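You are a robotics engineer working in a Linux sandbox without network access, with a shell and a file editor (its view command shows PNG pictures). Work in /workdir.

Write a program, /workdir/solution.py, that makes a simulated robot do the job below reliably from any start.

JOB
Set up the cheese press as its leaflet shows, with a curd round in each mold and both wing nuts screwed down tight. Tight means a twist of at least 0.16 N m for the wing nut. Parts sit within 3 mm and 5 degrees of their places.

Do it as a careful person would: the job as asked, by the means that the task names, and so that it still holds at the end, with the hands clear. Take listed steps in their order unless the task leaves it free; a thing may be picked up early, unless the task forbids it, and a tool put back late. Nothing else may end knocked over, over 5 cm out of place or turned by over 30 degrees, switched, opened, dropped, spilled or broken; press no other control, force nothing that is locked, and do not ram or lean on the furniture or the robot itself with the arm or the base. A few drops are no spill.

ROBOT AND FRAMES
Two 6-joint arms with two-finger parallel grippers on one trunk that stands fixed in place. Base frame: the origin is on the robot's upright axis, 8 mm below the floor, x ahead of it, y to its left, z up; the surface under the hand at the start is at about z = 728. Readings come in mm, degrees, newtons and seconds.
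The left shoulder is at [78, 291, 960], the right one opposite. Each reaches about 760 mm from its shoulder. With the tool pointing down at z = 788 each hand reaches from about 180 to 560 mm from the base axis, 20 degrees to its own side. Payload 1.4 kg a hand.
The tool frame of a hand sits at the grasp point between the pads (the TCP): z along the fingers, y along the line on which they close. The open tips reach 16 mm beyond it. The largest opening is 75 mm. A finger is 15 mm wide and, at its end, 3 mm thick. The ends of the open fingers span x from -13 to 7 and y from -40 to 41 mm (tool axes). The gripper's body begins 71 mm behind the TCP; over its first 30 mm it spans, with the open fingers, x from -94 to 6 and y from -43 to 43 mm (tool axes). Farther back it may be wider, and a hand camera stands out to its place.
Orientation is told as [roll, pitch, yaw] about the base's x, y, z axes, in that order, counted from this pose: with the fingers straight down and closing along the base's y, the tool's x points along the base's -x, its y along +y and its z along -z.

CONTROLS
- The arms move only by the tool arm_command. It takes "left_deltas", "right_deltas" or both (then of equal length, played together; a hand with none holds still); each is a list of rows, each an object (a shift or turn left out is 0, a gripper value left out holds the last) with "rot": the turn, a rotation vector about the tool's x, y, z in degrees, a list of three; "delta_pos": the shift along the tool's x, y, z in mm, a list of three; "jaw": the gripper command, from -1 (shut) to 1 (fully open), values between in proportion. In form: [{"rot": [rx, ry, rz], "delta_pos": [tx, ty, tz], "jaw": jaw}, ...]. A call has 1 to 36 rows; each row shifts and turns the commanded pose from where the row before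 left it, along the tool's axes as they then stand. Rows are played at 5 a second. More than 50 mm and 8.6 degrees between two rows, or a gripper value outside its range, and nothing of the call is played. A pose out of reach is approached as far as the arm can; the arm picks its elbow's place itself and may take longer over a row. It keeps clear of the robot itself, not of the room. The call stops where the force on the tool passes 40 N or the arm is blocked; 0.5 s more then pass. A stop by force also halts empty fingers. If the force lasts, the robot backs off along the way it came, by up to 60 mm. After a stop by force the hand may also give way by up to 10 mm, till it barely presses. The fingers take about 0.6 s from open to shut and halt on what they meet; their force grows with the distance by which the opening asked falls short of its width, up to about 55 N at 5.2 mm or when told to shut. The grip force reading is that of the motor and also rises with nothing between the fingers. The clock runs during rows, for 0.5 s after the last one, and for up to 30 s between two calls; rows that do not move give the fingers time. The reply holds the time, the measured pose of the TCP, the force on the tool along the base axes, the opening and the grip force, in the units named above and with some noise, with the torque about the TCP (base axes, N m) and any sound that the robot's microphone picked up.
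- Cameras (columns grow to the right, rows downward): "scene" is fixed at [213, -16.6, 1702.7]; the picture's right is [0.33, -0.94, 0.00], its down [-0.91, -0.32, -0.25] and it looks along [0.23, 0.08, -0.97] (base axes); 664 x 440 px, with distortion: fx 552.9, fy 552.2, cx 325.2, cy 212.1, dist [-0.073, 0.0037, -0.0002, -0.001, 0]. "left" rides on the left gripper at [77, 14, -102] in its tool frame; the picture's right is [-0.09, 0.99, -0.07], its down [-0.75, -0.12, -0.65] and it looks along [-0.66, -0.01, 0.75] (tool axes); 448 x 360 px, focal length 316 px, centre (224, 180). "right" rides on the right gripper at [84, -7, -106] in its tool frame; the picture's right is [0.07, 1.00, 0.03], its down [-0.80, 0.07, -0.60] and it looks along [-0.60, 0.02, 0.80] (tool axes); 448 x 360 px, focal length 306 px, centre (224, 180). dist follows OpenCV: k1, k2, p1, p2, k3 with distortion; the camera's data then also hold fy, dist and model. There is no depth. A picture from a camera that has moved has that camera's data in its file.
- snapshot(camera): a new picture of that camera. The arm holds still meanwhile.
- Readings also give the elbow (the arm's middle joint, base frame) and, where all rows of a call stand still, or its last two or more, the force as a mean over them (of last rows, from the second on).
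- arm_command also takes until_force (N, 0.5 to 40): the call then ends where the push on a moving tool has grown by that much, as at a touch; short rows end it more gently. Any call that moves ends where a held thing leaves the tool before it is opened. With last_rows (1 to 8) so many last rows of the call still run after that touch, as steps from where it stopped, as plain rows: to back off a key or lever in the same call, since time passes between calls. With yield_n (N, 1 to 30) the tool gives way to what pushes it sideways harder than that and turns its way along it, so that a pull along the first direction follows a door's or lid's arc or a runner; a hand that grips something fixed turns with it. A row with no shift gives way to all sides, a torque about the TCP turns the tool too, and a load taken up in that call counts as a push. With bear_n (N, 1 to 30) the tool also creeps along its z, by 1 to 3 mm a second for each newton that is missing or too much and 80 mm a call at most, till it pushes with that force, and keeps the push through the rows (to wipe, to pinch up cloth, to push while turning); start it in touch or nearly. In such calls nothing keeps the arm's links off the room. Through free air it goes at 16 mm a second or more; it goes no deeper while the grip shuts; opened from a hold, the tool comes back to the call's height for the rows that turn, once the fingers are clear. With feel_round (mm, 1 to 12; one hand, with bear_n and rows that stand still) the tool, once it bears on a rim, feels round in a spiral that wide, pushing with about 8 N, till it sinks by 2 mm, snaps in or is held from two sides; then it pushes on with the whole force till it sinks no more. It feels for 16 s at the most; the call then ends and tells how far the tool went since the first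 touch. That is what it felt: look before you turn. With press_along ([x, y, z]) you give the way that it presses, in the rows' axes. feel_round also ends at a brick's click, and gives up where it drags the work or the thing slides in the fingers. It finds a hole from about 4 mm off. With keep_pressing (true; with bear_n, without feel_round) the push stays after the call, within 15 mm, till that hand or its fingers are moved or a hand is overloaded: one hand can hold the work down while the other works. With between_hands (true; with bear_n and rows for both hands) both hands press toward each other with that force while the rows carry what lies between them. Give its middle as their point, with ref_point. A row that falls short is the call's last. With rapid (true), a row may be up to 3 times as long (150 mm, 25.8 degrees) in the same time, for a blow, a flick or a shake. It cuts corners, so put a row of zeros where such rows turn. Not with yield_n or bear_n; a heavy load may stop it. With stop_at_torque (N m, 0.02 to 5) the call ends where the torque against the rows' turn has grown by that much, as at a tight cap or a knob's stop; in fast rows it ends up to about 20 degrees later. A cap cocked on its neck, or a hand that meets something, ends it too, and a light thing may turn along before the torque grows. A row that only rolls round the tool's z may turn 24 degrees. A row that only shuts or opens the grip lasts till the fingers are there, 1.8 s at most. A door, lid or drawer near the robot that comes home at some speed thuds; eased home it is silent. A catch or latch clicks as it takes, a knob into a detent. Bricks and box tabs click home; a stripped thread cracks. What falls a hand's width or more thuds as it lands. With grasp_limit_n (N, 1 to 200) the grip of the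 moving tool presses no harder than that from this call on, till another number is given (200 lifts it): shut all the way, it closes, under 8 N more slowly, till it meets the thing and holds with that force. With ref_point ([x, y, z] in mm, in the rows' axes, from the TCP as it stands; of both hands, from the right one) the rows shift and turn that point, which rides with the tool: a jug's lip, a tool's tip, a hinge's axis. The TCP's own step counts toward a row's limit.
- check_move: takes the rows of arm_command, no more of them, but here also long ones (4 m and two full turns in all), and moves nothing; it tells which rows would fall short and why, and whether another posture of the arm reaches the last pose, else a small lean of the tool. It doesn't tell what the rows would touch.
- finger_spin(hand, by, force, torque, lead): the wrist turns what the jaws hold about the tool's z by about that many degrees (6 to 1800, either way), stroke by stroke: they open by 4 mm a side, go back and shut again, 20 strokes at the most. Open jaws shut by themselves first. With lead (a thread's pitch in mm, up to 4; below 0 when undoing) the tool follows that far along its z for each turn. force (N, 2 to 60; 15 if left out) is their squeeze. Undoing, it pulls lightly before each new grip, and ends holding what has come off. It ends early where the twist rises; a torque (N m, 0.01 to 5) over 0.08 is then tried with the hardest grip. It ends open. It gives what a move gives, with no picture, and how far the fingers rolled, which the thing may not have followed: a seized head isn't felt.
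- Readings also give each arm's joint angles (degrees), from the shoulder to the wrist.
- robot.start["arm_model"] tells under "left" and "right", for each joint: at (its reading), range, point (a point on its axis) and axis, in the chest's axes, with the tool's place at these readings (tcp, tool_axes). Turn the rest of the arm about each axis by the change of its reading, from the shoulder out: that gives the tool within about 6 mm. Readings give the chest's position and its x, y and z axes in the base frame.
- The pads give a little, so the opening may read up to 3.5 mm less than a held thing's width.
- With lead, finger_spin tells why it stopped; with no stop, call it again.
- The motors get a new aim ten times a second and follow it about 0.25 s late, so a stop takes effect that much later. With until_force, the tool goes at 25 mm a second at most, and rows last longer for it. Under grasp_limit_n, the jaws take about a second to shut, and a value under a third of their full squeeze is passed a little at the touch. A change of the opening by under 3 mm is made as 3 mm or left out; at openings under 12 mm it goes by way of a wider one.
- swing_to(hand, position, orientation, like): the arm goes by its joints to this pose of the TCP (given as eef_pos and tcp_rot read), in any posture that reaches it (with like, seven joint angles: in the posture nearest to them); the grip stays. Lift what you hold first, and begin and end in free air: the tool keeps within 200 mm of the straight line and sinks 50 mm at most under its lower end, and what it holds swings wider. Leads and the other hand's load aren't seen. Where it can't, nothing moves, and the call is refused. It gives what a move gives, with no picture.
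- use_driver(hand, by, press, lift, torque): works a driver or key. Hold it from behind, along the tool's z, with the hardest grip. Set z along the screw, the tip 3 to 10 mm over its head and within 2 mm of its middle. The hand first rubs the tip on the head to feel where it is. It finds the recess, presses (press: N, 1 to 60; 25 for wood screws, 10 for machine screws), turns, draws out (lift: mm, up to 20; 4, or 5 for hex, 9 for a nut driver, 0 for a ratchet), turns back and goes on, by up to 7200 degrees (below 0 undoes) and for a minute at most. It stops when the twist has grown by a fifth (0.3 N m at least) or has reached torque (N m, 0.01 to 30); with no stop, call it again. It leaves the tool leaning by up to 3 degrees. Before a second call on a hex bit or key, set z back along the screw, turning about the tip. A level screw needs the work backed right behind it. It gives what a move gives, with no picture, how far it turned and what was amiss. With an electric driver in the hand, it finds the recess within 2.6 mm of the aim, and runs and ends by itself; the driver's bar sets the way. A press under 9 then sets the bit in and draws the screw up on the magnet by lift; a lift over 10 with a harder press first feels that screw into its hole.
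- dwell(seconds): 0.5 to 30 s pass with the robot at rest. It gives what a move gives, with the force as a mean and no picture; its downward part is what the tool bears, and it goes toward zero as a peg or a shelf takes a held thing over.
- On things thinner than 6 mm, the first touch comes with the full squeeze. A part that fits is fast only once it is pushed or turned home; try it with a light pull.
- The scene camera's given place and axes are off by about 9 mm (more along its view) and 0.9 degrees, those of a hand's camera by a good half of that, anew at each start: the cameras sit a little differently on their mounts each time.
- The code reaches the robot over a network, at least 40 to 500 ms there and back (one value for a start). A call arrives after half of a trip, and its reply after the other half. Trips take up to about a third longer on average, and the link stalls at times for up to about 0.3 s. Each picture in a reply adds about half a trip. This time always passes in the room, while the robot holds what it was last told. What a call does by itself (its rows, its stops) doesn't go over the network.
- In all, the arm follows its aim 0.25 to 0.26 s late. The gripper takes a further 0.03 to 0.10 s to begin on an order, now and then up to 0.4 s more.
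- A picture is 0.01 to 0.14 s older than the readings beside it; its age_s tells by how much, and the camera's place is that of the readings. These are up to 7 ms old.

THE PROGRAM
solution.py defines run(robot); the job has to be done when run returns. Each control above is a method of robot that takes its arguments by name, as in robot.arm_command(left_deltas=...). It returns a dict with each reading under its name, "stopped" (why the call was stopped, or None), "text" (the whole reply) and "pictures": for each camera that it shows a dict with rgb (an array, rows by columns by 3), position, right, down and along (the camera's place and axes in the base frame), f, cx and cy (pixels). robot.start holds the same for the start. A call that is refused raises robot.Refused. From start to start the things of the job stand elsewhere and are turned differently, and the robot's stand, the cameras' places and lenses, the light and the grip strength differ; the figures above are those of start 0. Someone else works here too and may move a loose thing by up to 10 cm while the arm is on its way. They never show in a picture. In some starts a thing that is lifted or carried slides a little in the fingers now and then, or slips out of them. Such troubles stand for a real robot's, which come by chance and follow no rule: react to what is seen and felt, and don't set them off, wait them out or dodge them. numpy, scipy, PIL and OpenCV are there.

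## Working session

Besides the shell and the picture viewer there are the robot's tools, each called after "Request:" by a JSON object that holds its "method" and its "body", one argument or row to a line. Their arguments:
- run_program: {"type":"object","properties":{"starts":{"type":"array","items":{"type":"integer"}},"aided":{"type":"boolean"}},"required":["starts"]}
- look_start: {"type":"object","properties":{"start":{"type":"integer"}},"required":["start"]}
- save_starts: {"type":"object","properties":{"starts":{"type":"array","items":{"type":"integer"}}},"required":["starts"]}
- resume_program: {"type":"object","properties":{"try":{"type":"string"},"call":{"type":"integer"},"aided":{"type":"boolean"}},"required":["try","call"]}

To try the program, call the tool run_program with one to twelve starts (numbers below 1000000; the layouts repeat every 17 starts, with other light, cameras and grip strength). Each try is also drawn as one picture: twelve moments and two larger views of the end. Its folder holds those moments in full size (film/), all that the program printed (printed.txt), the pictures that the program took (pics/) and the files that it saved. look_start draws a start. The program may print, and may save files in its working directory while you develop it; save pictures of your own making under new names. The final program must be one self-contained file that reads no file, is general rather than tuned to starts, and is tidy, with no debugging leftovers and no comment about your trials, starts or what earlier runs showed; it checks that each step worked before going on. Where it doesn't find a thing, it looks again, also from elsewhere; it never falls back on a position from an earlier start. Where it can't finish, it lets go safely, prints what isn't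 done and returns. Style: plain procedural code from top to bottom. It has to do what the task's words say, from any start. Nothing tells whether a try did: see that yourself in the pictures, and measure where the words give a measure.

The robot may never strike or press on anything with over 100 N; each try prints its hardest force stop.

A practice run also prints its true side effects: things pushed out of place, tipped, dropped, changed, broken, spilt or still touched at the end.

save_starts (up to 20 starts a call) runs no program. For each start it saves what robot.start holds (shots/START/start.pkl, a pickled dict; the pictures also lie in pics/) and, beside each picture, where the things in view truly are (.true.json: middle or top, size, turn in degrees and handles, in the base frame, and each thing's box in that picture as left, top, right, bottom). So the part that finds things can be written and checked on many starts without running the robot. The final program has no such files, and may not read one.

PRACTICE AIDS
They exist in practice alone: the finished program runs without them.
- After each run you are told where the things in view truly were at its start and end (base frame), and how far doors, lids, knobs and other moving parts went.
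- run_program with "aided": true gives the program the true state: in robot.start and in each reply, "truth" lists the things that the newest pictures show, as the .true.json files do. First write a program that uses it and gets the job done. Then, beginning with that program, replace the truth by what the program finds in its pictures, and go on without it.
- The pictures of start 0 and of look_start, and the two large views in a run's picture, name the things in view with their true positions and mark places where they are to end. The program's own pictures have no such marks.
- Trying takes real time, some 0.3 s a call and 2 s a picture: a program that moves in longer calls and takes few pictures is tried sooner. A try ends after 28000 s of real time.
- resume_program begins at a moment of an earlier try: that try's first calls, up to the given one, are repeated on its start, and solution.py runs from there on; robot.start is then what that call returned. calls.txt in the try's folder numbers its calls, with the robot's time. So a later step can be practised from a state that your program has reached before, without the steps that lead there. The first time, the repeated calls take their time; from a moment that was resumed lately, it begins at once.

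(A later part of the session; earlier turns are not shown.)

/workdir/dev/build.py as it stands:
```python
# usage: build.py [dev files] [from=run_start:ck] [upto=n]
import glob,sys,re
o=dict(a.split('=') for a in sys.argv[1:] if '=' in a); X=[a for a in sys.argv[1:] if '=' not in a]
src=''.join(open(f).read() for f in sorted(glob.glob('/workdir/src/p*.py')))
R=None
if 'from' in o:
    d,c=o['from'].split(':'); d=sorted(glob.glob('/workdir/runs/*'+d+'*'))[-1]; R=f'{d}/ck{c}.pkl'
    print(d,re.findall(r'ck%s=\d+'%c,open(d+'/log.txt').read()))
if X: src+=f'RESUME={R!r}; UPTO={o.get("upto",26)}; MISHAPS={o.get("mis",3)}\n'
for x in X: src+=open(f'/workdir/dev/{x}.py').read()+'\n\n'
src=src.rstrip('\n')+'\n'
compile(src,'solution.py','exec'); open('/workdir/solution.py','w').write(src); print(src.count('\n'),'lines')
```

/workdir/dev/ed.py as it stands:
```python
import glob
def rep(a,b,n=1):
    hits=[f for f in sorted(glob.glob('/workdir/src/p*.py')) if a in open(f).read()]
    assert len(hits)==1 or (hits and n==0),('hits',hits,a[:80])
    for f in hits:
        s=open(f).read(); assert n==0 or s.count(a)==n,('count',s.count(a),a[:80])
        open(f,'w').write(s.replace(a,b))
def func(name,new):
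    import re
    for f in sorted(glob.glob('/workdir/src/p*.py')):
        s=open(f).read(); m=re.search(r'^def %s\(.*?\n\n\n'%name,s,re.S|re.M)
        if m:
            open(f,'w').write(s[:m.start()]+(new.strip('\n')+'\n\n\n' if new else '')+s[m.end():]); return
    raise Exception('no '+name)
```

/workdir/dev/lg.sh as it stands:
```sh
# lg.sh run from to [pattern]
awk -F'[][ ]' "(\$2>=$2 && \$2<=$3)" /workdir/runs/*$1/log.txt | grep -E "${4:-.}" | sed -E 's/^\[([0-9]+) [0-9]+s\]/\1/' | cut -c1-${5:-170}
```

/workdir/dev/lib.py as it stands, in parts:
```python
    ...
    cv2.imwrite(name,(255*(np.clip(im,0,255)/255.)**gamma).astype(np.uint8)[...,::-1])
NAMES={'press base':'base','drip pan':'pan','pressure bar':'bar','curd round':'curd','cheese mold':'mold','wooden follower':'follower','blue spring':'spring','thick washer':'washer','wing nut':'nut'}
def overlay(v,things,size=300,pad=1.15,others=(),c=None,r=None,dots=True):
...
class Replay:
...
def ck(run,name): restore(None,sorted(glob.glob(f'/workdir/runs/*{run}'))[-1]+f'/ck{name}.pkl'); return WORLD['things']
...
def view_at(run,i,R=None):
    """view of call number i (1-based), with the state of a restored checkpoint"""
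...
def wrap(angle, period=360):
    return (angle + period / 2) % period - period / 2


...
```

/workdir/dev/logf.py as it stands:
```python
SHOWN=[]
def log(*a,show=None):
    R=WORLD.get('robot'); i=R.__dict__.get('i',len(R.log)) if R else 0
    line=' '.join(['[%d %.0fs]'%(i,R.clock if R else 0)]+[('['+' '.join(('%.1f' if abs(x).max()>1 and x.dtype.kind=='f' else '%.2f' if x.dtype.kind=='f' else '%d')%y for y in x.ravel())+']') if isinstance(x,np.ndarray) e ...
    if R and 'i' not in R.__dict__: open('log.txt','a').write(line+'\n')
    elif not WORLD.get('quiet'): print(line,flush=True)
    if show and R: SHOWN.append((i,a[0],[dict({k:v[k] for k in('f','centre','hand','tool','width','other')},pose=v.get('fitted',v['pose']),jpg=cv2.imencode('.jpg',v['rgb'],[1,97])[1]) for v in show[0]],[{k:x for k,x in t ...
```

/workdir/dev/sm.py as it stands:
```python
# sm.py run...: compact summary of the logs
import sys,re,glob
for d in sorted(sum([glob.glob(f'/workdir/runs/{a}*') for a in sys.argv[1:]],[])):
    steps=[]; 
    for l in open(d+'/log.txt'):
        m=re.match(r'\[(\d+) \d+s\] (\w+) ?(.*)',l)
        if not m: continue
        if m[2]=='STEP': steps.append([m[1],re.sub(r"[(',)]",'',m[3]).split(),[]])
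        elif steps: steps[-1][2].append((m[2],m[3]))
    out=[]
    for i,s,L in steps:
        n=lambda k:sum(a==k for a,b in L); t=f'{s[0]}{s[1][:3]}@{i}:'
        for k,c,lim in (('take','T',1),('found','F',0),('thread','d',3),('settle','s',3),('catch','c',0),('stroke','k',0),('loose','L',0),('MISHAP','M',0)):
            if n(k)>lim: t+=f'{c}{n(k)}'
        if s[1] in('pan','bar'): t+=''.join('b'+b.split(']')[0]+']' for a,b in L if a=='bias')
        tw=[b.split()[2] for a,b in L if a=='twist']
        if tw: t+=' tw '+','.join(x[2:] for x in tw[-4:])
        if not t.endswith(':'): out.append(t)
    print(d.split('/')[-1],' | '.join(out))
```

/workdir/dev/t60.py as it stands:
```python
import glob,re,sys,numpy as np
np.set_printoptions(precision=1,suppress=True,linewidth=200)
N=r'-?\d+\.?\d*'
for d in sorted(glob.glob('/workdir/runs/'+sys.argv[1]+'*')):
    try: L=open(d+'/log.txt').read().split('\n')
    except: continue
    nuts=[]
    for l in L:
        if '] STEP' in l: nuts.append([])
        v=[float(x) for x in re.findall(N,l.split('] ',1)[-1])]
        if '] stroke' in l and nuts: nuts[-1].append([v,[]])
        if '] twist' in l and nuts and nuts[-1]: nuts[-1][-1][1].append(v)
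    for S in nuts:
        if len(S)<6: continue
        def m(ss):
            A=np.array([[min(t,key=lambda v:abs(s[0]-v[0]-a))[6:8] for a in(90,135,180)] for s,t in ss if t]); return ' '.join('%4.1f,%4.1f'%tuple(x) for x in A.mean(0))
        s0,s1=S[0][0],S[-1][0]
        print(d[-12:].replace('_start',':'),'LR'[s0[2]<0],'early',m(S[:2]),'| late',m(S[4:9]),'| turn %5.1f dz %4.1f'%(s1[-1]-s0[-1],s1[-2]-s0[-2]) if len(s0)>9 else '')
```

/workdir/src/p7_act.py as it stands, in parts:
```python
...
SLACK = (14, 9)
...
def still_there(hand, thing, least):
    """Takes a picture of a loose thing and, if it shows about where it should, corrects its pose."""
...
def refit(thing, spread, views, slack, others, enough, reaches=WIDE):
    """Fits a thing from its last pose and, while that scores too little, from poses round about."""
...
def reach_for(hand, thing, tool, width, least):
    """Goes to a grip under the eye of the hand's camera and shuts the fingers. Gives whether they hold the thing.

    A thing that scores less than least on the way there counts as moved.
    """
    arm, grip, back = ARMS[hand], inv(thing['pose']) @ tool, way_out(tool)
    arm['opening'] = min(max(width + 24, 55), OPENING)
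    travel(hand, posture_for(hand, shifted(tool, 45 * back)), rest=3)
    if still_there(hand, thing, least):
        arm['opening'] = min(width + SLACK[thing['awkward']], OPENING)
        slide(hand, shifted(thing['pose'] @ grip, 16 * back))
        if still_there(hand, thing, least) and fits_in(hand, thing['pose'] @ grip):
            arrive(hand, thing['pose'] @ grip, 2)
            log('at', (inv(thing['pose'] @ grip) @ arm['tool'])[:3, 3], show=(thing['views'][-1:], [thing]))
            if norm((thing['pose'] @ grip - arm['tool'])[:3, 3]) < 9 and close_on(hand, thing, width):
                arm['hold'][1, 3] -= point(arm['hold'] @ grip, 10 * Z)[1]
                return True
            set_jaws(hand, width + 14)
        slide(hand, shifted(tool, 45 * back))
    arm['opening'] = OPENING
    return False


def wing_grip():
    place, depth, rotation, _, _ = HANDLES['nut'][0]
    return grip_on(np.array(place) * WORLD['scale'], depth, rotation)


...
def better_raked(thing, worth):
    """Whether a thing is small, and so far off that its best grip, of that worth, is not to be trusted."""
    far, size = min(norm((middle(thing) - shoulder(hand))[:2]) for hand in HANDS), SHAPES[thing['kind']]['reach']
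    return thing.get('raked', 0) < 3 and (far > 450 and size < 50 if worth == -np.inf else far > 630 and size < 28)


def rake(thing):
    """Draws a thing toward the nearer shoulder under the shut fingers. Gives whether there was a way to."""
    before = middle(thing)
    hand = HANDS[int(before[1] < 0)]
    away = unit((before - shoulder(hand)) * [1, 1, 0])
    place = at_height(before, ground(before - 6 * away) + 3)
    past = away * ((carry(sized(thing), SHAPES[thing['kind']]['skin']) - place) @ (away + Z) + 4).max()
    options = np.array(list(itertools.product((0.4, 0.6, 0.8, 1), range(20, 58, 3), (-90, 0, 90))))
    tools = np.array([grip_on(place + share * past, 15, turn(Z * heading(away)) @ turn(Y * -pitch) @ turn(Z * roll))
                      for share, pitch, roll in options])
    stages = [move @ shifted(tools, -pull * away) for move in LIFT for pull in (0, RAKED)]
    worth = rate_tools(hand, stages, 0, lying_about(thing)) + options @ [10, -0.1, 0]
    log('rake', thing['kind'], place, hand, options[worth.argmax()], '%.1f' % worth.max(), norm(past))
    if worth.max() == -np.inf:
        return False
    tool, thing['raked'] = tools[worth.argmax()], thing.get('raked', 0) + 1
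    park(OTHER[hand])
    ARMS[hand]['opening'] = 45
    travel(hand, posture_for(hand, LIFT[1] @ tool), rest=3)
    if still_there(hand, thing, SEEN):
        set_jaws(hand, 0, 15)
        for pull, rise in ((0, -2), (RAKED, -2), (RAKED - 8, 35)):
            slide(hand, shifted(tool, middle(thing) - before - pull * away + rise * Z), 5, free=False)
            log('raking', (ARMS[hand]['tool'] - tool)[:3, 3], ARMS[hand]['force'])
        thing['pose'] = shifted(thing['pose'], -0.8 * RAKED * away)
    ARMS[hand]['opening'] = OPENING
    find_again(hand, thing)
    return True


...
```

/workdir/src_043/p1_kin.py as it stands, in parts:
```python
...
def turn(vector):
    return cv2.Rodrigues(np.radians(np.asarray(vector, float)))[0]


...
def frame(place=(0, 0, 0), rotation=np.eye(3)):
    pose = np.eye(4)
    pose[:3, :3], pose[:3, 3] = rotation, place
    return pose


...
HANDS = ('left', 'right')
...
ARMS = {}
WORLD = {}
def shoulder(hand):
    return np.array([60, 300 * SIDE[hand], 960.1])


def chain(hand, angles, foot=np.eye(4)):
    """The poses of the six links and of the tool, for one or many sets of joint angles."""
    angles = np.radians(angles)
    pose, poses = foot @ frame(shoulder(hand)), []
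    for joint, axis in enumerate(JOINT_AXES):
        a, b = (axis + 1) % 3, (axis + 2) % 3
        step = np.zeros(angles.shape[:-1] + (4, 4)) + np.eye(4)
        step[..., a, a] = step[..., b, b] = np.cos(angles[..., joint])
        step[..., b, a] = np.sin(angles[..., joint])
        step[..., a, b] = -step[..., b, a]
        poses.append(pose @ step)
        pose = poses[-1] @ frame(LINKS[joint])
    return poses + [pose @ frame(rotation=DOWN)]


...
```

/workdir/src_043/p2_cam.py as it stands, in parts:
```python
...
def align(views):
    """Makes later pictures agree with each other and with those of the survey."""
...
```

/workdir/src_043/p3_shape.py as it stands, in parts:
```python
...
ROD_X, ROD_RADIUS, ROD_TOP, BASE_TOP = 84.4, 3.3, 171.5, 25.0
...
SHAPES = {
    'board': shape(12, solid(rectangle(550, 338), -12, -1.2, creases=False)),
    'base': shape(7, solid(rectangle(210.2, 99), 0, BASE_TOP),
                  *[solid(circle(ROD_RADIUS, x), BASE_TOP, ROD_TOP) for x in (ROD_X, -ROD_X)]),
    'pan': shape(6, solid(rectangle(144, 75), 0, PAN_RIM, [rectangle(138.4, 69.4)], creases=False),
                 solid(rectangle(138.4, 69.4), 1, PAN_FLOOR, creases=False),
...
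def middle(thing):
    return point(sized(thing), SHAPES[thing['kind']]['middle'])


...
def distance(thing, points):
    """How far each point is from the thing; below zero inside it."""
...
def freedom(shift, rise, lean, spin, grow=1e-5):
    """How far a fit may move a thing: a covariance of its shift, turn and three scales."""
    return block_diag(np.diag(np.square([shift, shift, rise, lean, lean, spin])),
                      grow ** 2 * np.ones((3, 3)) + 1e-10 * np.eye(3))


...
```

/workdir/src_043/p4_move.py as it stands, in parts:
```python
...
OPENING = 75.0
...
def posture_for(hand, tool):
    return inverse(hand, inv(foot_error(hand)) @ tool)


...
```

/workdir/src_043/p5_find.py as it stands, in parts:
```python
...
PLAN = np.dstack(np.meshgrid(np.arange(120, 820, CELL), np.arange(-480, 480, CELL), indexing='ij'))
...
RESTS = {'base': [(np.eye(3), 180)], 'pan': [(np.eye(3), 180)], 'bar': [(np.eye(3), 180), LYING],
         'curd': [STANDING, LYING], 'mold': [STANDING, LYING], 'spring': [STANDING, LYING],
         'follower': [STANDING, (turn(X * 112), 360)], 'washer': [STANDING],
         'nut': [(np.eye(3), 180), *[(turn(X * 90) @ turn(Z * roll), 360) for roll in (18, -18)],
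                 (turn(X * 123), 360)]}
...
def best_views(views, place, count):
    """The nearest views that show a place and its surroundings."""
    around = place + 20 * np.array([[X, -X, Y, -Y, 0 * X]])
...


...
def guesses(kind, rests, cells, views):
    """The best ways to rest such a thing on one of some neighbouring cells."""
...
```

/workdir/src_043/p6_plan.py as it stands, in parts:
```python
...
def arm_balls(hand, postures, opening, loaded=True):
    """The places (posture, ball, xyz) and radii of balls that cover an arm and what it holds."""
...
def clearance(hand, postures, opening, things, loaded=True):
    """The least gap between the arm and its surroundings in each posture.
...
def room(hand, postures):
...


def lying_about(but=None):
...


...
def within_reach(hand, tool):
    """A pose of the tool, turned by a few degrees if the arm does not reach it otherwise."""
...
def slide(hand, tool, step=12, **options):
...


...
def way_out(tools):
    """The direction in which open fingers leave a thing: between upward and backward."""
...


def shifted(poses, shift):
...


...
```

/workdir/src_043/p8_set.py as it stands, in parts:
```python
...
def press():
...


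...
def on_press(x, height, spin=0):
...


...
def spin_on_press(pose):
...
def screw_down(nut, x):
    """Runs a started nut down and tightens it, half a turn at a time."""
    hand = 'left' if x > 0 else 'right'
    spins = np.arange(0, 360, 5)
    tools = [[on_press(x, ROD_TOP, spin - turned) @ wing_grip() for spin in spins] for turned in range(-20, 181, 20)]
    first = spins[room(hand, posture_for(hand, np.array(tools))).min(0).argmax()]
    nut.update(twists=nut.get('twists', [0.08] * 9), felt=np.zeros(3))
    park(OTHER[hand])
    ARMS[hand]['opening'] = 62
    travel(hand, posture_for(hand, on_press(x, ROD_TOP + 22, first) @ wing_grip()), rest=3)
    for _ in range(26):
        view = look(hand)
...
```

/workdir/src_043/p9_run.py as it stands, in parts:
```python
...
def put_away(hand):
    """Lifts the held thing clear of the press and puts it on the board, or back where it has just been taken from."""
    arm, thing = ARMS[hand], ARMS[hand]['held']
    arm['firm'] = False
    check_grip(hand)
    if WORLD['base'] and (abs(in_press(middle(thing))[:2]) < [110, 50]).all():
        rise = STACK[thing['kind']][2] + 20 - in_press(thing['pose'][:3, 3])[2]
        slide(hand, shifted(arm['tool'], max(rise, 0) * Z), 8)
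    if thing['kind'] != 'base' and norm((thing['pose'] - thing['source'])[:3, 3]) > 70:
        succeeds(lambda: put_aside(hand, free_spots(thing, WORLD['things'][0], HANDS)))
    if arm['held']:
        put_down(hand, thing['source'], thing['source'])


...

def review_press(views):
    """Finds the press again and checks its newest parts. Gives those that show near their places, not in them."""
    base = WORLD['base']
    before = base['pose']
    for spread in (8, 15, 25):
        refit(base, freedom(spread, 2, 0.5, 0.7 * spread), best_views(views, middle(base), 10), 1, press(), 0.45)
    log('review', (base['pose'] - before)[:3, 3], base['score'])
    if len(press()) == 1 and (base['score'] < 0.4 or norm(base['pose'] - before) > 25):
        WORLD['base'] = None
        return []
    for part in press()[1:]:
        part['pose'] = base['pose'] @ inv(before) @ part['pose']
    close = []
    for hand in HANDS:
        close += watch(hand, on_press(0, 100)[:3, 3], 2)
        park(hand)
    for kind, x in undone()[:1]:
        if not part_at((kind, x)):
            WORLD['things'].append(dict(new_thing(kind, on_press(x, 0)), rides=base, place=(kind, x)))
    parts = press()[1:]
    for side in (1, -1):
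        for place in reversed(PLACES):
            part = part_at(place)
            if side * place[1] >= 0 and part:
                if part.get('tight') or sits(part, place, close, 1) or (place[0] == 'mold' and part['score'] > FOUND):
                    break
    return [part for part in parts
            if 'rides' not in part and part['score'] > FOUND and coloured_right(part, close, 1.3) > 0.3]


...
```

```bash
cd /workdir/dev; cat > e18.py <<'E'
from ed import *
func('fits_in','''
def fits_in(hand, thing, grip):
    """Whether the way in to a grip is still free, now that the thing's pose is better known."""
    tool, opening = thing['pose'] @ grip, ARMS[hand]['opening']
    postures = posture_for(hand, np.array([within_reach(hand, shifted(tool, back * way_out(tool)))
                                           for back in (0, 15, 30, 45)]))
    points, radii = arm_balls(hand, postures, opening, False)
    return (clearance(hand, postures[:1], opening, [], False)[0] > -11
            and all((distance(other, points) - radii).min() > -6 for other in lying_about(thing)))
''')
rep('''    if still_there(hand, thing, least):
        arm['opening'] = min(width + SLACK[thing['awkward']], OPENING)
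        slide(hand, shifted(thing['pose'] @ grip, 16 * back))
        if still_there(hand, thing, least) and fits_in(hand, thing['pose'] @ grip):
''','''    arm['opening'] = min(width + SLACK[thing['awkward']], OPENING)
    if still_there(hand, thing, least) and fits_in(hand, thing, grip):
        slide(hand, shifted(thing['pose'] @ grip, 16 * back))
        if still_there(hand, thing, least) and fits_in(hand, thing, grip):
''')
rep('''    """Lifts the held thing clear of the press and puts it on the board, or back where it has just been taken from."""
''','''    """Lifts the held thing clear of the press and puts it on the board, or back where it has just been taken from.

    A nut that is down on its rod may have caught the thread, so it is left there.
    """
''')
rep('''        slide(hand, shifted(arm['tool'], max(rise, 0) * Z), 8)
''','''        if thing['kind'] == 'nut' and 15 < rise < 30:
            slide(hand, shifted(arm['tool'], (rise - 23) * Z), 4, free=False)
            return
        slide(hand, shifted(arm['tool'], max(rise, 0) * Z), 8)
''')
rep('''def review_press(views):
''','''def find_press(views):
    """Moves the base, and all that rides on it, to where it shows best in a wide circle round its last place."""
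    base, near = WORLD['base'], best_views(views, middle(WORLD['base']), 10)
    trials = [dict(base), *guesses('base', RESTS['base'], PLAN[norm(PLAN - middle(base)[:2], axis=-1) < 180], near)]
    for trial in trials:
        trial['pose'] = trial['pose'] @ frame(rotation=turn(Z * 180 * (abs(spin_on_press(trial['pose'])) > 90)))
        riders = [dict(part, pose=trial['pose'] @ inv(base['pose']) @ part['pose']) for part in press()[1:]]
        refit(trial, freedom(6, 2, 0.5, 4), near, 1, riders, 0.45)
    best = max(trials, key=lambda trial: trial['score'] + 0.03 * (trial is trials[0]))
    log('review', *[('%.2f' % trial['score'], (trial['pose'] - base['pose'])[:3, 3].round().tolist()) for trial in trials])
    move, base['score'] = best['pose'] @ inv(base['pose']), best['score']
    for part in press():
        part['pose'] = move @ part['pose']


def review_press(views):
''')
rep('''    for spread in (8, 15, 25):
        refit(base, freedom(spread, 2, 0.5, 0.7 * spread), best_views(views, middle(base), 10), 1, press(), 0.45)
    log('review', (base['pose'] - before)[:3, 3], base['score'])
''','''    find_press(views)
''')
rep('''    for part in press()[1:]:
        part['pose'] = base['pose'] @ inv(before) @ part['pose']
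''','')
E
python e18.py; cat > t72.py <<'E'
from lib import *
import lib,warnings,re; warnings.simplefilter('ignore')
lib.log=lambda *a,**k:print(*a)
for d in sorted(glob.glob('/workdir/runs/'+sys.argv[1])):
    run=os.path.basename(d); c=m=None; n=0
    for l in open(d+'/log.txt'):
        i=int(l[1:].split()[0])
        if re.search(r'ck(\d+)=',l): c=re.search(r'ck(\d+)=',l)[1]
        if 'MISHAP' in l: m=i
        if '] review' in l and n<2:
            n+=1; ck(run,c); R=Replay(run)
            S=[j for j in range(m+1,i+1) if R.log[j-1][0]=='snapshot'][-18:]
            V=[view_at(run,j,R) for j in S]; align(V); t=time.time()
            print(run,len(press()),l.strip(),end=' -> '); find_press(V); print('   %.0fs'%(time.time()-t),flush=True)
E
timeout 570 python t72.py '043*'
```

```text
043_start184 3 [287 561s] review [-0.1 -0.2 1.5] 0.67 -> review ('0.65', [-1.0, -1.0, 0.0]) ('0.64', [-1.0, -1.0, -0.0]) ('0.65', [-1.0, -1.0, 0.0]) ('0.63', [-1.0, -1.0, -0.0])
   7s
043_start185 5 [486 869s] review [1.7 -0.4 -1.3] 0.63 -> review ('0.64', [1.0, 0.0, -1.0]) ('0.64', [1.0, 0.0, -1.0]) ('0.64', [1.0, 0.0, -1.0]) ('0.62', [1.0, 0.0, -1.0])
   7s
043_start187 13 [682 1134s] review [-0.9 0.6 -1.1] 0.69 -> review ('0.68', [-1.0, 1.0, -1.0]) ('0.69', [-1.0, 1.0, -1.0]) ('0.68', [-1.0, 1.0, -1.0]) ('0.67', [-1.0, 1.0, -1.0])
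   7s
043_start191 15 [1043 1756s] review [8.0 -3.1 -4.3] 0.60 -> review ('0.29', [6.0, -11.0, 0.0]) ('0.69', [19.0, -16.0, -1.0]) ('0.68', [19.0, -16.0, -1.0]) ('0.64', [19.0, -16.0, -1.0])
   9s
043_start194 14 [970 1964s] review [-6.6 1.3 2.4] 0.12 -> review ('0.09', [-3.0, -1.0, 1.0]) ('0.65', [-30.0, 71.0, -2.0]) ('0.65', [-30.0, 71.0, -2.0]) ('0.65', [-30.0, 71.0, -2.0])
   9s
043_start194 15 [1031 2109s] review [-3.6 -12.3 1.6] 0.20 -> review ('0.14', [-1.0, 1.0, 1.0]) ('0.69', [-25.0, 67.0, -4.0]) ('0.67', [-24.0, 67.0, -4.0]) ('0.67', [-25.0, 67.0, -3.0])
   9s
043_start196 8 [612 1039s] review [-0.5 1.5 1.8] 0.64 -> review ('0.64', [-1.0, 1.0, 0.0]) ('0.64', [-1.0, 1.0, -0.0]) ('0.64', [-1.0, 1.0, -0.0]) ('0.62', [-1.0, 1.0, -0.0])
   7s
043_start196 14 [1249 2243s] review [-31.0 -10.5 -7.4] 0.20 -> review ('0.11', [-4.0, 0.0, -1.0]) ('0.68', [55.0, -140.0, -2.0]) ('0.66', [55.0, -140.0, -2.0]) ('0.67', [55.0, -140.0, -2.0])
   9s
```

```bash
cd /workdir/dev; cat > t73.py <<'E'
from lib import *
import lib,warnings,re; warnings.simplefilter('ignore')
ck('043_start194','15'); b=WORLD['base']; p=b['pose'].copy(); x=-ROD_X
spins=np.arange(0,360,5)
for dx,dy in [(0,0),(0,30),(0,50),(-30,71),(0,70),(0,100),(0,130),(0,160),(30,0),(60,0),(90,0),(-40,0),(-80,0),(55,-140)]:
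    b['pose']=shifted(p,np.array([dx,dy,0])); out=[]
    for hand in HANDS:
        tools=[[on_press(x,ROD_TOP,spin-t)@wing_grip() for spin in spins] for t in range(-20,181,20)]
        r=room(hand,posture_for(hand,np.array(tools))); out+=[hand,round(norm((on_press(x,0)[:3,3]-shoulder(hand))[:2])),round(r.min(0).max(),1)]
    print(dx,dy,out)
E
python t73.py; bash lg.sh 043_start187 600 640 | cut -c1-170; python sm.py 043; python t60.py '043*' | cut -c1-12,85-
```

```text
0 0 ['left', 478, np.float64(-99.0), 'right', 383, np.float64(7.4)]
0 30 ['left', 455, np.float64(-52.0), 'right', 402, np.float64(3.6)]
0 50 ['left', 441, np.float64(-51.8), 'right', 415, np.float64(0.1)]
-30 71 ['left', 405, np.float64(3.1), 'right', 409, np.float64(2.0)]
0 70 ['left', 427, np.float64(-3.9), 'right', 429, np.float64(-5.1)]
0 100 ['left', 406, np.float64(2.8), 'right', 451, np.float64(-51.2)]
0 130 ['left', 387, np.float64(7.0), 'right', 473, np.float64(-99.0)]
0 160 ['left', 369, np.float64(9.9), 'right', 496, np.float64(-99.0)]
30 0 ['left', 498, np.float64(-99.0), 'right', 407, np.float64(2.2)]
60 0 ['left', 518, np.float64(-99.0), 'right', 432, np.float64(-7.2)]
90 0 ['left', 540, np.float64(-99.0), 'right', 458, np.float64(-52.7)]
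-40 0 ['left', 454, np.float64(-53.3), 'right', 352, np.float64(12.0)]
-80 0 ['left', 432, np.float64(-6.3), 'right', 323, np.float64(15.1)]
55 -140 ['left', 623, np.float64(-99.0), 'right', 371, np.float64(9.1)]
602 at [-2.3 6.2 -0.2]
603 closed nut 29.70 40.58
605 MISHAP the hands could not pass the nut
610 grip nut [-0.18 -0.18 -0.16] [0.3 -0.6 -1.0] [0.34] [41]
611 spots nut left -2 [312.0 206.1] tipped 0
613 grip nut [-0.03 0.10 -0.56] [-0.9 1.6 1.7] [0.30] [41]
616 down [-0.8 -0.8 2.2] [-4.5 1.5 2.6]
622 moved nut [-3.3 -0.3 -0.1] [-0.07 -0.01 0.99] [0.17 0.00] [89 0]
630 found (array([300.33, 218.69, 747.67]), '91 0.51') (array([238.12, 321.37, 734.41]), '123 0.20')
043_start184 1bas@54:T3 | 2pan@128:b[0.14 0.17 0.32] | 4cur@198:L1M1 | 7mol@357:T2s4 | 8fol@423:d4 | 10bar@508:b[-0.0 -1.5 0.1] | 11spr@554:d4 | 15nut@692:T2c1 | 16nut@744:k11 tw 11,25,32,35 | 17nut@895:T2c2 | 18nut@976:k11 tw 23,29,35,50
043_start185 1bas@54:M1 | 2bas@119:T3M1 | 4pan@268:d7b[0.23 -0.29 -0.27] | 8mol@419:L1M1 | 9mol@496:T2 | 12bar@621:b[0.38 0.02 -0.17] | 17nut@786:T2F1c1 | 18nut@859:k10 tw 21,28,29,35 | 19nut@999:T2c1 | 20nut@1065:k11 tw 24,27,32,34
043_start187 1bas@54:T2 | 2pan@100:d4b[0.3 -1.1 -0.1] | 7fol@260:s7L1 | 9fol@353:T2F1 | 10bar@393:b[-0.17 0.40 0.20] | 15nut@551:T2F2L1M1 | 16nut@692:T2c1 | 17nut@742:k12 tw 07,25,30,36 | 18nut@906:T2s8c8 | 19nut@1054:k12 tw 13,23,33,36
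043_start191 1bas@54:T7F1 | 2pan@199:d5b[-0.33 0.02 0.09] | 3cur@251:s8 | 5mol@333:T2F1 | 6mol@373:T2 | 9bar@500:b[0.60 0.73 -0.05] | 10spr@537:s4 | 14nut@677:c1 | 15nut@708:k11 tw 24,28,32,38 | 16nut@856:T2c1 | 17nut@923:k6M1 tw 09,13,10,11 | 18nut@1053:k6 tw 28,26,35,34
043_start194 1bas@54:T3 | 2pan@123:d5b[0.48 -0.05 0.86] | 3cur@175:T2 | 8fol@362:d4 | 9bar@406:d4b[0.04 -0.69 -0.13] | 12was@528:d5 | 14nut@599:T2c1 | 15nut@658:k15 tw 22,30,36,36 | 16nut@860:T2M2 | 17nut@980:M2 | 18nut@1041:M2 | 19nut@1106:M2 | 20nut@1171:M2 | 21nut@1240:M2 | 22nut@1305:M2 | 23nut@1370:M2 | 24nut@1435:M2 | 25nut@1502:M2
043_start196 1bas@54:T4F1 | 2pan@154:b[-0.10 0.05 -0.25] | 6mol@286:s5 | 9bar@401:d23L1M2b[-0.72 -0.32 -0.43] | 10bar@622:d21b[-0.47 -0.26 -0.27] | 15nut@873:T2c1 | 16nut@940:k13 tw 23,30,32,38 | 17nut@1113:T3F1M4 | 18nut@1259:M2 | 19nut@1326:M2 | 20nut@1395:M2 | 21nut@1464:M2 | 22nut@1533:M2 | 23nut@1600:M2 | 24nut@1667:M2 | 25nut@1734:M2
043:184 L ea turn   0.3 dz  1.4
043:184 R ea turn  -0.2 dz  0.6
043:185 L ea turn   2.2 dz  1.7
043:185 R ea turn  -0.5 dz  0.2
043:187 L ea turn   0.2 dz  0.5
043:187 R ea turn  -3.0 dz  0.0
043:191 L ea turn  -0.3 dz  0.7
043:191 R ea turn  -6.5 dz  2.1
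043:191 R ea turn  -4.1 dz  0.7
043:194 L ea turn  -4.1 dz  0.6
043:196 L ea turn  -0.0 dz -0.5
```

```bash
cd /workdir/dev; bash lg.sh 043_start196 622 760 'thread\|bias\|take\|goal' | cut -c1-110 | head -30; bash lg.sh 043_start196 640 665 | cut -c1-190 | head -14; cat lg.sh
```

```text
640 lower [0.12 -0.33 0.15] [-0.04 0.02 0.02] lead [-0.08 0.23 -0.10] [4.2 4.1 -0.5]
642 sight base [-0.57 0.31 0.83] [0.79 0.57] bar [-0.24 -0.47 -0.67] [0.13 0.60 -0.02] [0.81 0.52] [61 118] 0.997
642 thread [-0.8 -1.3 13.9] [-1.3 -0.3 15.1]
644 lower [0.4 0.1 6.2] [0.23 -0.43 0.14] lead [-0.32 0.21 -0.10] [1.9 4.0 5.3]
645 lower [0.9 -0.5 4.9] [0.45 -0.62 0.21] lead [-0.32 0.21 -0.10] [0.2 2.4 5.5]
647 sight base [-0.20 -0.02 -0.20] [0.86 0.67] bar [0.5 -1.6 0.4] [-4.9 -1.8 -0.7] [0.80 0.55] [61 116] 0.997
647 thread [-1.2 -0.6 0.6] [-1.7 -1.5 0.9]
649 lower [-0.0 -0.2 3.9] [0.19 -0.38 0.06] lead [-0.31 0.34 -0.10] [0.3 2.0 4.1]
651 sight base [-0.16 -0.10 -0.43] [0.82 0.63] bar [0.25 -0.76 -0.16] [-3.0 -1.3 -0.3] [0.84 0.52] [59 118] 0.997
651 thread [-1.1 -1.0 0.6] [-1.8 -0.8 6.2]
653 lower [0.8 -0.4 5.1] [0.41 -0.48 0.04] lead [-0.78 0.58 -0.10] [0.7 2.3 5.4]
654 lower [1.3 -0.7 5.2] [0.62 -0.56 0.06] lead [-0.78 0.58 -0.10] [-0.6 1.3 6.3]
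656 sight base [0.01 -0.20 -0.32] [0.79 0.64] bar [0.6 -1.5 0.4] [-5.0 -2.0 -0.5] [0.78 0.52] [63 116] 0.996
656 thread [-0.6 -1.4 1.0] [-1.2 -1.6 1.4]
# lg.sh run from to [pattern]
awk -F'[][ ]' "(\$2>=$2 && \$2<=$3)" /workdir/runs/*$1/log.txt | grep -E "${4:-.}" | sed -E 's/^\[([0-9]+) [0-9]+s\]/\1/' | cut -c1-${5:-170}
```

```bash
cd /workdir/dev; bash lg.sh 043_start196 401 545 'thread|bias|take|goal' 100 | tr '\n' '|' | sed 's/thread//g'; echo; bash lg.sh 043_start196 622 760 'thread|bias|take|goal' 100 | tr '\n' '|' | sed 's/thread//g'; echo; cat > t74.py <<'E'
from lib import *
R=Replay('043_start196')
for i in list(range(420,545))+list(range(636,760)):
    n,a,o=R.log[i-1]
    if n=='snapshot' and R.log[i][0]!='snapshot':
        T={t['name']:t for t in (o.get('truth') or [])+(R.log[i-2][2].get('truth') or [])}
        if 'pressure bar' in T and 'press base' in T:
            b,p=T['pressure bar'],T['press base']; print(i,(turn(-Z*p['yaw'])@np.subtract(b['centre'],p['centre'])).round(1).tolist(),wrap(b['yaw']-p['yaw'],180),b['tilt'],p['tilt'],end=' | ')
E
python t74.py
```

```text
401 take bar [370.9 -180.6 727.7] tilt 0 right 31 -3.9 [0.00 0.00 -1.00] |411 goal right -2.2 [342.9 -23.2 835.6]|419 bias [-0.72 -0.32 -0.43] [-1.3 -0.2 0.1]|422  [-1.3 2.3 13.5] [-1.5 4.4 10.7]|427  [-1.5 -2.1 7.4] [-2.5 -3.2 21.7]|432  [1.0 -3.0 9.3] [0.4 -1.8 17.8]|437  [-0.0 -2.5 8.4] [-1.0 -3.1 19.8]|442  [1.3 -6.0 9.3] [0.4 -4.6 18.9]|447  [3.1 -3.4 7.4] [1.8 -2.6 20.9]|452  [-0.9 -1.7 1.3] [-1.8 -1.7 1.8]|457  [-0.4 -3.2 8.4] [-1.7 -2.7 20.5]|462  [0.3 -1.0 2.2] [-0.5 -1.2 2.3]|467  [1.0 -5.2 9.1] [-0.3 -3.7 21.1]|472  [-0.3 -0.7 9.9] [-1.2 -2.1 15.5]|478  [-1.5 -2.1 13.7] [-2.3 -0.9 14.0]|484  [1.0 -1.1 13.4] [0.1 -1.9 13.5]|488  [-1.6 0.4 2.5] [-2.6 0.7 2.7]|494  [-2.2 -0.5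 11.1] [-3.1 0.4 12.0]|500  [-3.2 -3.9 9.8] [-4.1 -3.9 14.5]|506  [1.1 0.2 12.0] [0.3 -2.2 16.3]|511  [-2.8 -1.8 8.7] [-4.0 -1.7 19.5]|516  [-0.1 -4.3 8.8] [-1.3 -3.7 17.4]|521  [0.4 0.2 5.9] [-0.8 0.7 14.8]|526  [-4.8 -7.7 9.7] [-6.0 -7.2 15.8]|531  [0.4 -3.2 6.5] [-1.0 -4.6 15.7]|536  [-3.2 1.3 -1.0] [-4.2 -0.2 4.0]|
622 take bar [385.1 -176.0 729.9] tilt 1 right 31 -3.8 [0.01 -0.02 -1.00] |631 goal right -2.1 [342.3 -22.0 836.5]|639 bias [-0.47 -0.26 -0.27] [-1.2 -0.1 0.1]|642  [-0.8 -1.3 13.9] [-1.3 -0.3 15.1]|647  [-1.2 -0.6 0.6] [-1.7 -1.5 0.9]|651  [-1.1 -1.0 0.6] [-1.8 -0.8 6.2]|656  [-0.6 -1.4 1.0] [-1.2 -1.6 1.4]|662  [-1.9 0.7 12.4] [-2.6 0.5 18.1]|666  [-1.5 0.5 1.7] [-2.1 -0.2 1.9]|671  [-0.6 -1.5 1.6] [-1.4 -2.1 6.0]|676  [-0.9 0.8 9.7] [-2.0 0.7 18.8]|681  [-0.0 -1.8 1.8] [-0.9 -3.3 5.2]|686  [-1.1 -1.1 1.7] [-2.0 -1.1 5.3]|691  [-0.3 -0.4 8.6] [-1.6 0.5 19.2]|696  [-1.0 -0.7 9.1] [-2.4 0.4 20.5]|701  [0.7 0.3 8.4] [-0.7 2.1 19.8]|706  [-0.7 -0.2 8.8] [-2.2 1.5 20.7]|711  [-0.2 -0.8 6.9] [-1.8 -0.6 19.5]|716  [0.3 -1.3 9.5] [-1.0 0.2 17.2]|721  [-3.0 -0.5 6.8] [-4.6 0.3 15.8]|726  [-0.3 -2.9 2.1] [-1.5 -4.1 2.5]|730  [0.6 -1.4 -6.6] [-1.1 -0.3 6.5]|735  [1.6 -0.6 -8.5] [-0.1 -0.1 5.2]|739  [1.2 -0.6 -7.9] [0.0 -0.8 -8.3]|747 take spring [490.3 95.4 732.9] tilt 1 left 11 -7.7 [-0.01 -0.01 -1.00] |757 goal left -1.6 [313.6 57.9 853.2]|
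422 [-3.2, 0.1, 107.0] 0.0 2 0 | 427 [-5.3, -5.5, 111.0] -1.0 6 0 | 432 [-2.2, -5.6, 111.0] 0.0 4 0 | 437 [-4.4, -5.8, 111.0] -1.0 5 0 | 442 [-2.9, -7.5, 111.0] -1.0 5 0 | 447 [-1.2, -6.0, 111.0] -1.0 6 0 | 452 [-5.0, -4.5, 98.0] -1.0 3 0 | 457 [-5.0, -4.5, 111.0] -1.0 5 0 | 462 [-3.7, -4.0, 98.0] -1.0 3 0 | 467 [-3.8, -7.1, 110.0] -1.0 5 0 | 472 [-5.0, -4.5, 108.0] -2.0 3 0 | 478 [-6.2, -5.1, 109.0] -1.0 3 0 | 484 [-4.0, -4.9, 108.0] -2.0 2 0 | 488 [-6.5, -2.9, 98.0] -1.0 2 0 | 494 [-6.5, -2.9, 107.0] -1.0 2 0 | 500 [-7.9, -6.6, 108.0] -2.0 3 0 | 506 [-3.7, -4.0, 109.0] -2.0 3 0 | 511 [-8.5, -5.3, 109.0] -1.0 3 0 | 516 [-5.1, -7.7, 109.0] -1.0 2 0 | 521 [-4.6, -3.6, 106.0] -1.0 3 0 | 526 [-8.3, -7.5, 109.0] -1.0 3 0 | 531 [-1.8, -4.7, 109.0] -1.0 3 0 | 536 [-3.4, 2.4, 101.0] 0.0 4 0 | 541 [-2.8, 1.1, 102.0] 1.0 3 0 | 639 [2.6, 1.2, 123.0] 0.0 1 0 | 642 [-2.9, -2.1, 111.0] 0.0 4 0 | 647 [-2.9, -2.1, 98.0] -1.0 5 0 | 651 [-3.9, -1.7, 100.0] -1.0 5 0 | 656 [-2.9, -2.1, 98.0] -1.0 5 0 | 662 [-4.5, -0.4, 112.0] -1.0 5 0 | 666 [-4.8, -1.4, 98.0] -1.0 4 0 | 671 [-3.3, -3.0, 100.0] -1.0 5 0 | 676 [-4.8, -1.4, 110.0] -1.0 5 0 | 681 [-3.7, -4.0, 100.0] -2.0 4 0 | 686 [-3.9, -1.7, 100.0] -1.0 4 0 | 691 [-5.2, -2.3, 110.0] -1.0 5 0 | 696 [-5.2, -2.3, 110.0] -1.0 4 0 | 701 [-3.5, -0.8, 109.0] -1.0 4 0 | 706 [-4.8, -1.4, 110.0] -1.0 4 0 | 711 [-5.5, -3.2, 108.0] -1.0 4 0 | 716 [-4.2, -2.7, 108.0] -1.0 3 0 | 721 [-7.0, -1.6, 107.0] -1.0 3 0 | 726 [-2.4, -3.4, 99.0] -1.0 2 0 | 730 [-1.3, -0.6, 97.0] 0.0 5 0 | 735 [-0.4, -0.9, 95.0] 0.0 5 0 | 739 [-0.4, -0.9, 89.0] 0.0 1 0 | 747 [0.0, 0.0, 35.0] 0.0 0 0 | 750 [0.0, 0.0, 35.0] 0.0 0 0 | 752 [0.0, 0.0, 35.0] 0.0 0 0 | 757 [0.0, 0.0, 35.0] 0.0 0 0 | 
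```

```bash
cd /workdir/dev; cat > e19.py <<'E'
from ed import *
rep('''    hand = 'left' if x > 0 else 'right'
''','''    hand = nearer_hand(middle(nut))
''')
rep('''    hand = HANDS[int(before[1] < 0)]
''','''    hand = nearer_hand(before)
''')
rep('''    far, size = min(norm((middle(thing) - shoulder(hand))[:2]) for hand in HANDS), SHAPES[thing['kind']]['reach']
''','''    far, size = norm((middle(thing) - shoulder(nearer_hand(middle(thing))))[:2]), SHAPES[thing['kind']]['reach']
''')
rep('''def chain(hand, angles, foot=np.eye(4)):
''','''def nearer_hand(place):
    return 'left' if place[1] > 0 else 'right'


def chain(hand, angles, foot=np.eye(4)):
''')
E
python e19.py; cat > x9.py <<'E'
_catch_thread=catch_thread
def catch_thread(hand,x,spin):
    _catch_thread(hand,x,spin)
    if x>0 and not WORLD.get('faked') and int(WORLD['scale']*1e5)%2:
        WORLD['faked']=1; raise RuntimeError('TEST error after the pull')
E
python final.py; python build.py logf ck x6 x9 rec
```

```text
undefined set() long 0
2358 lines
2480 lines
```

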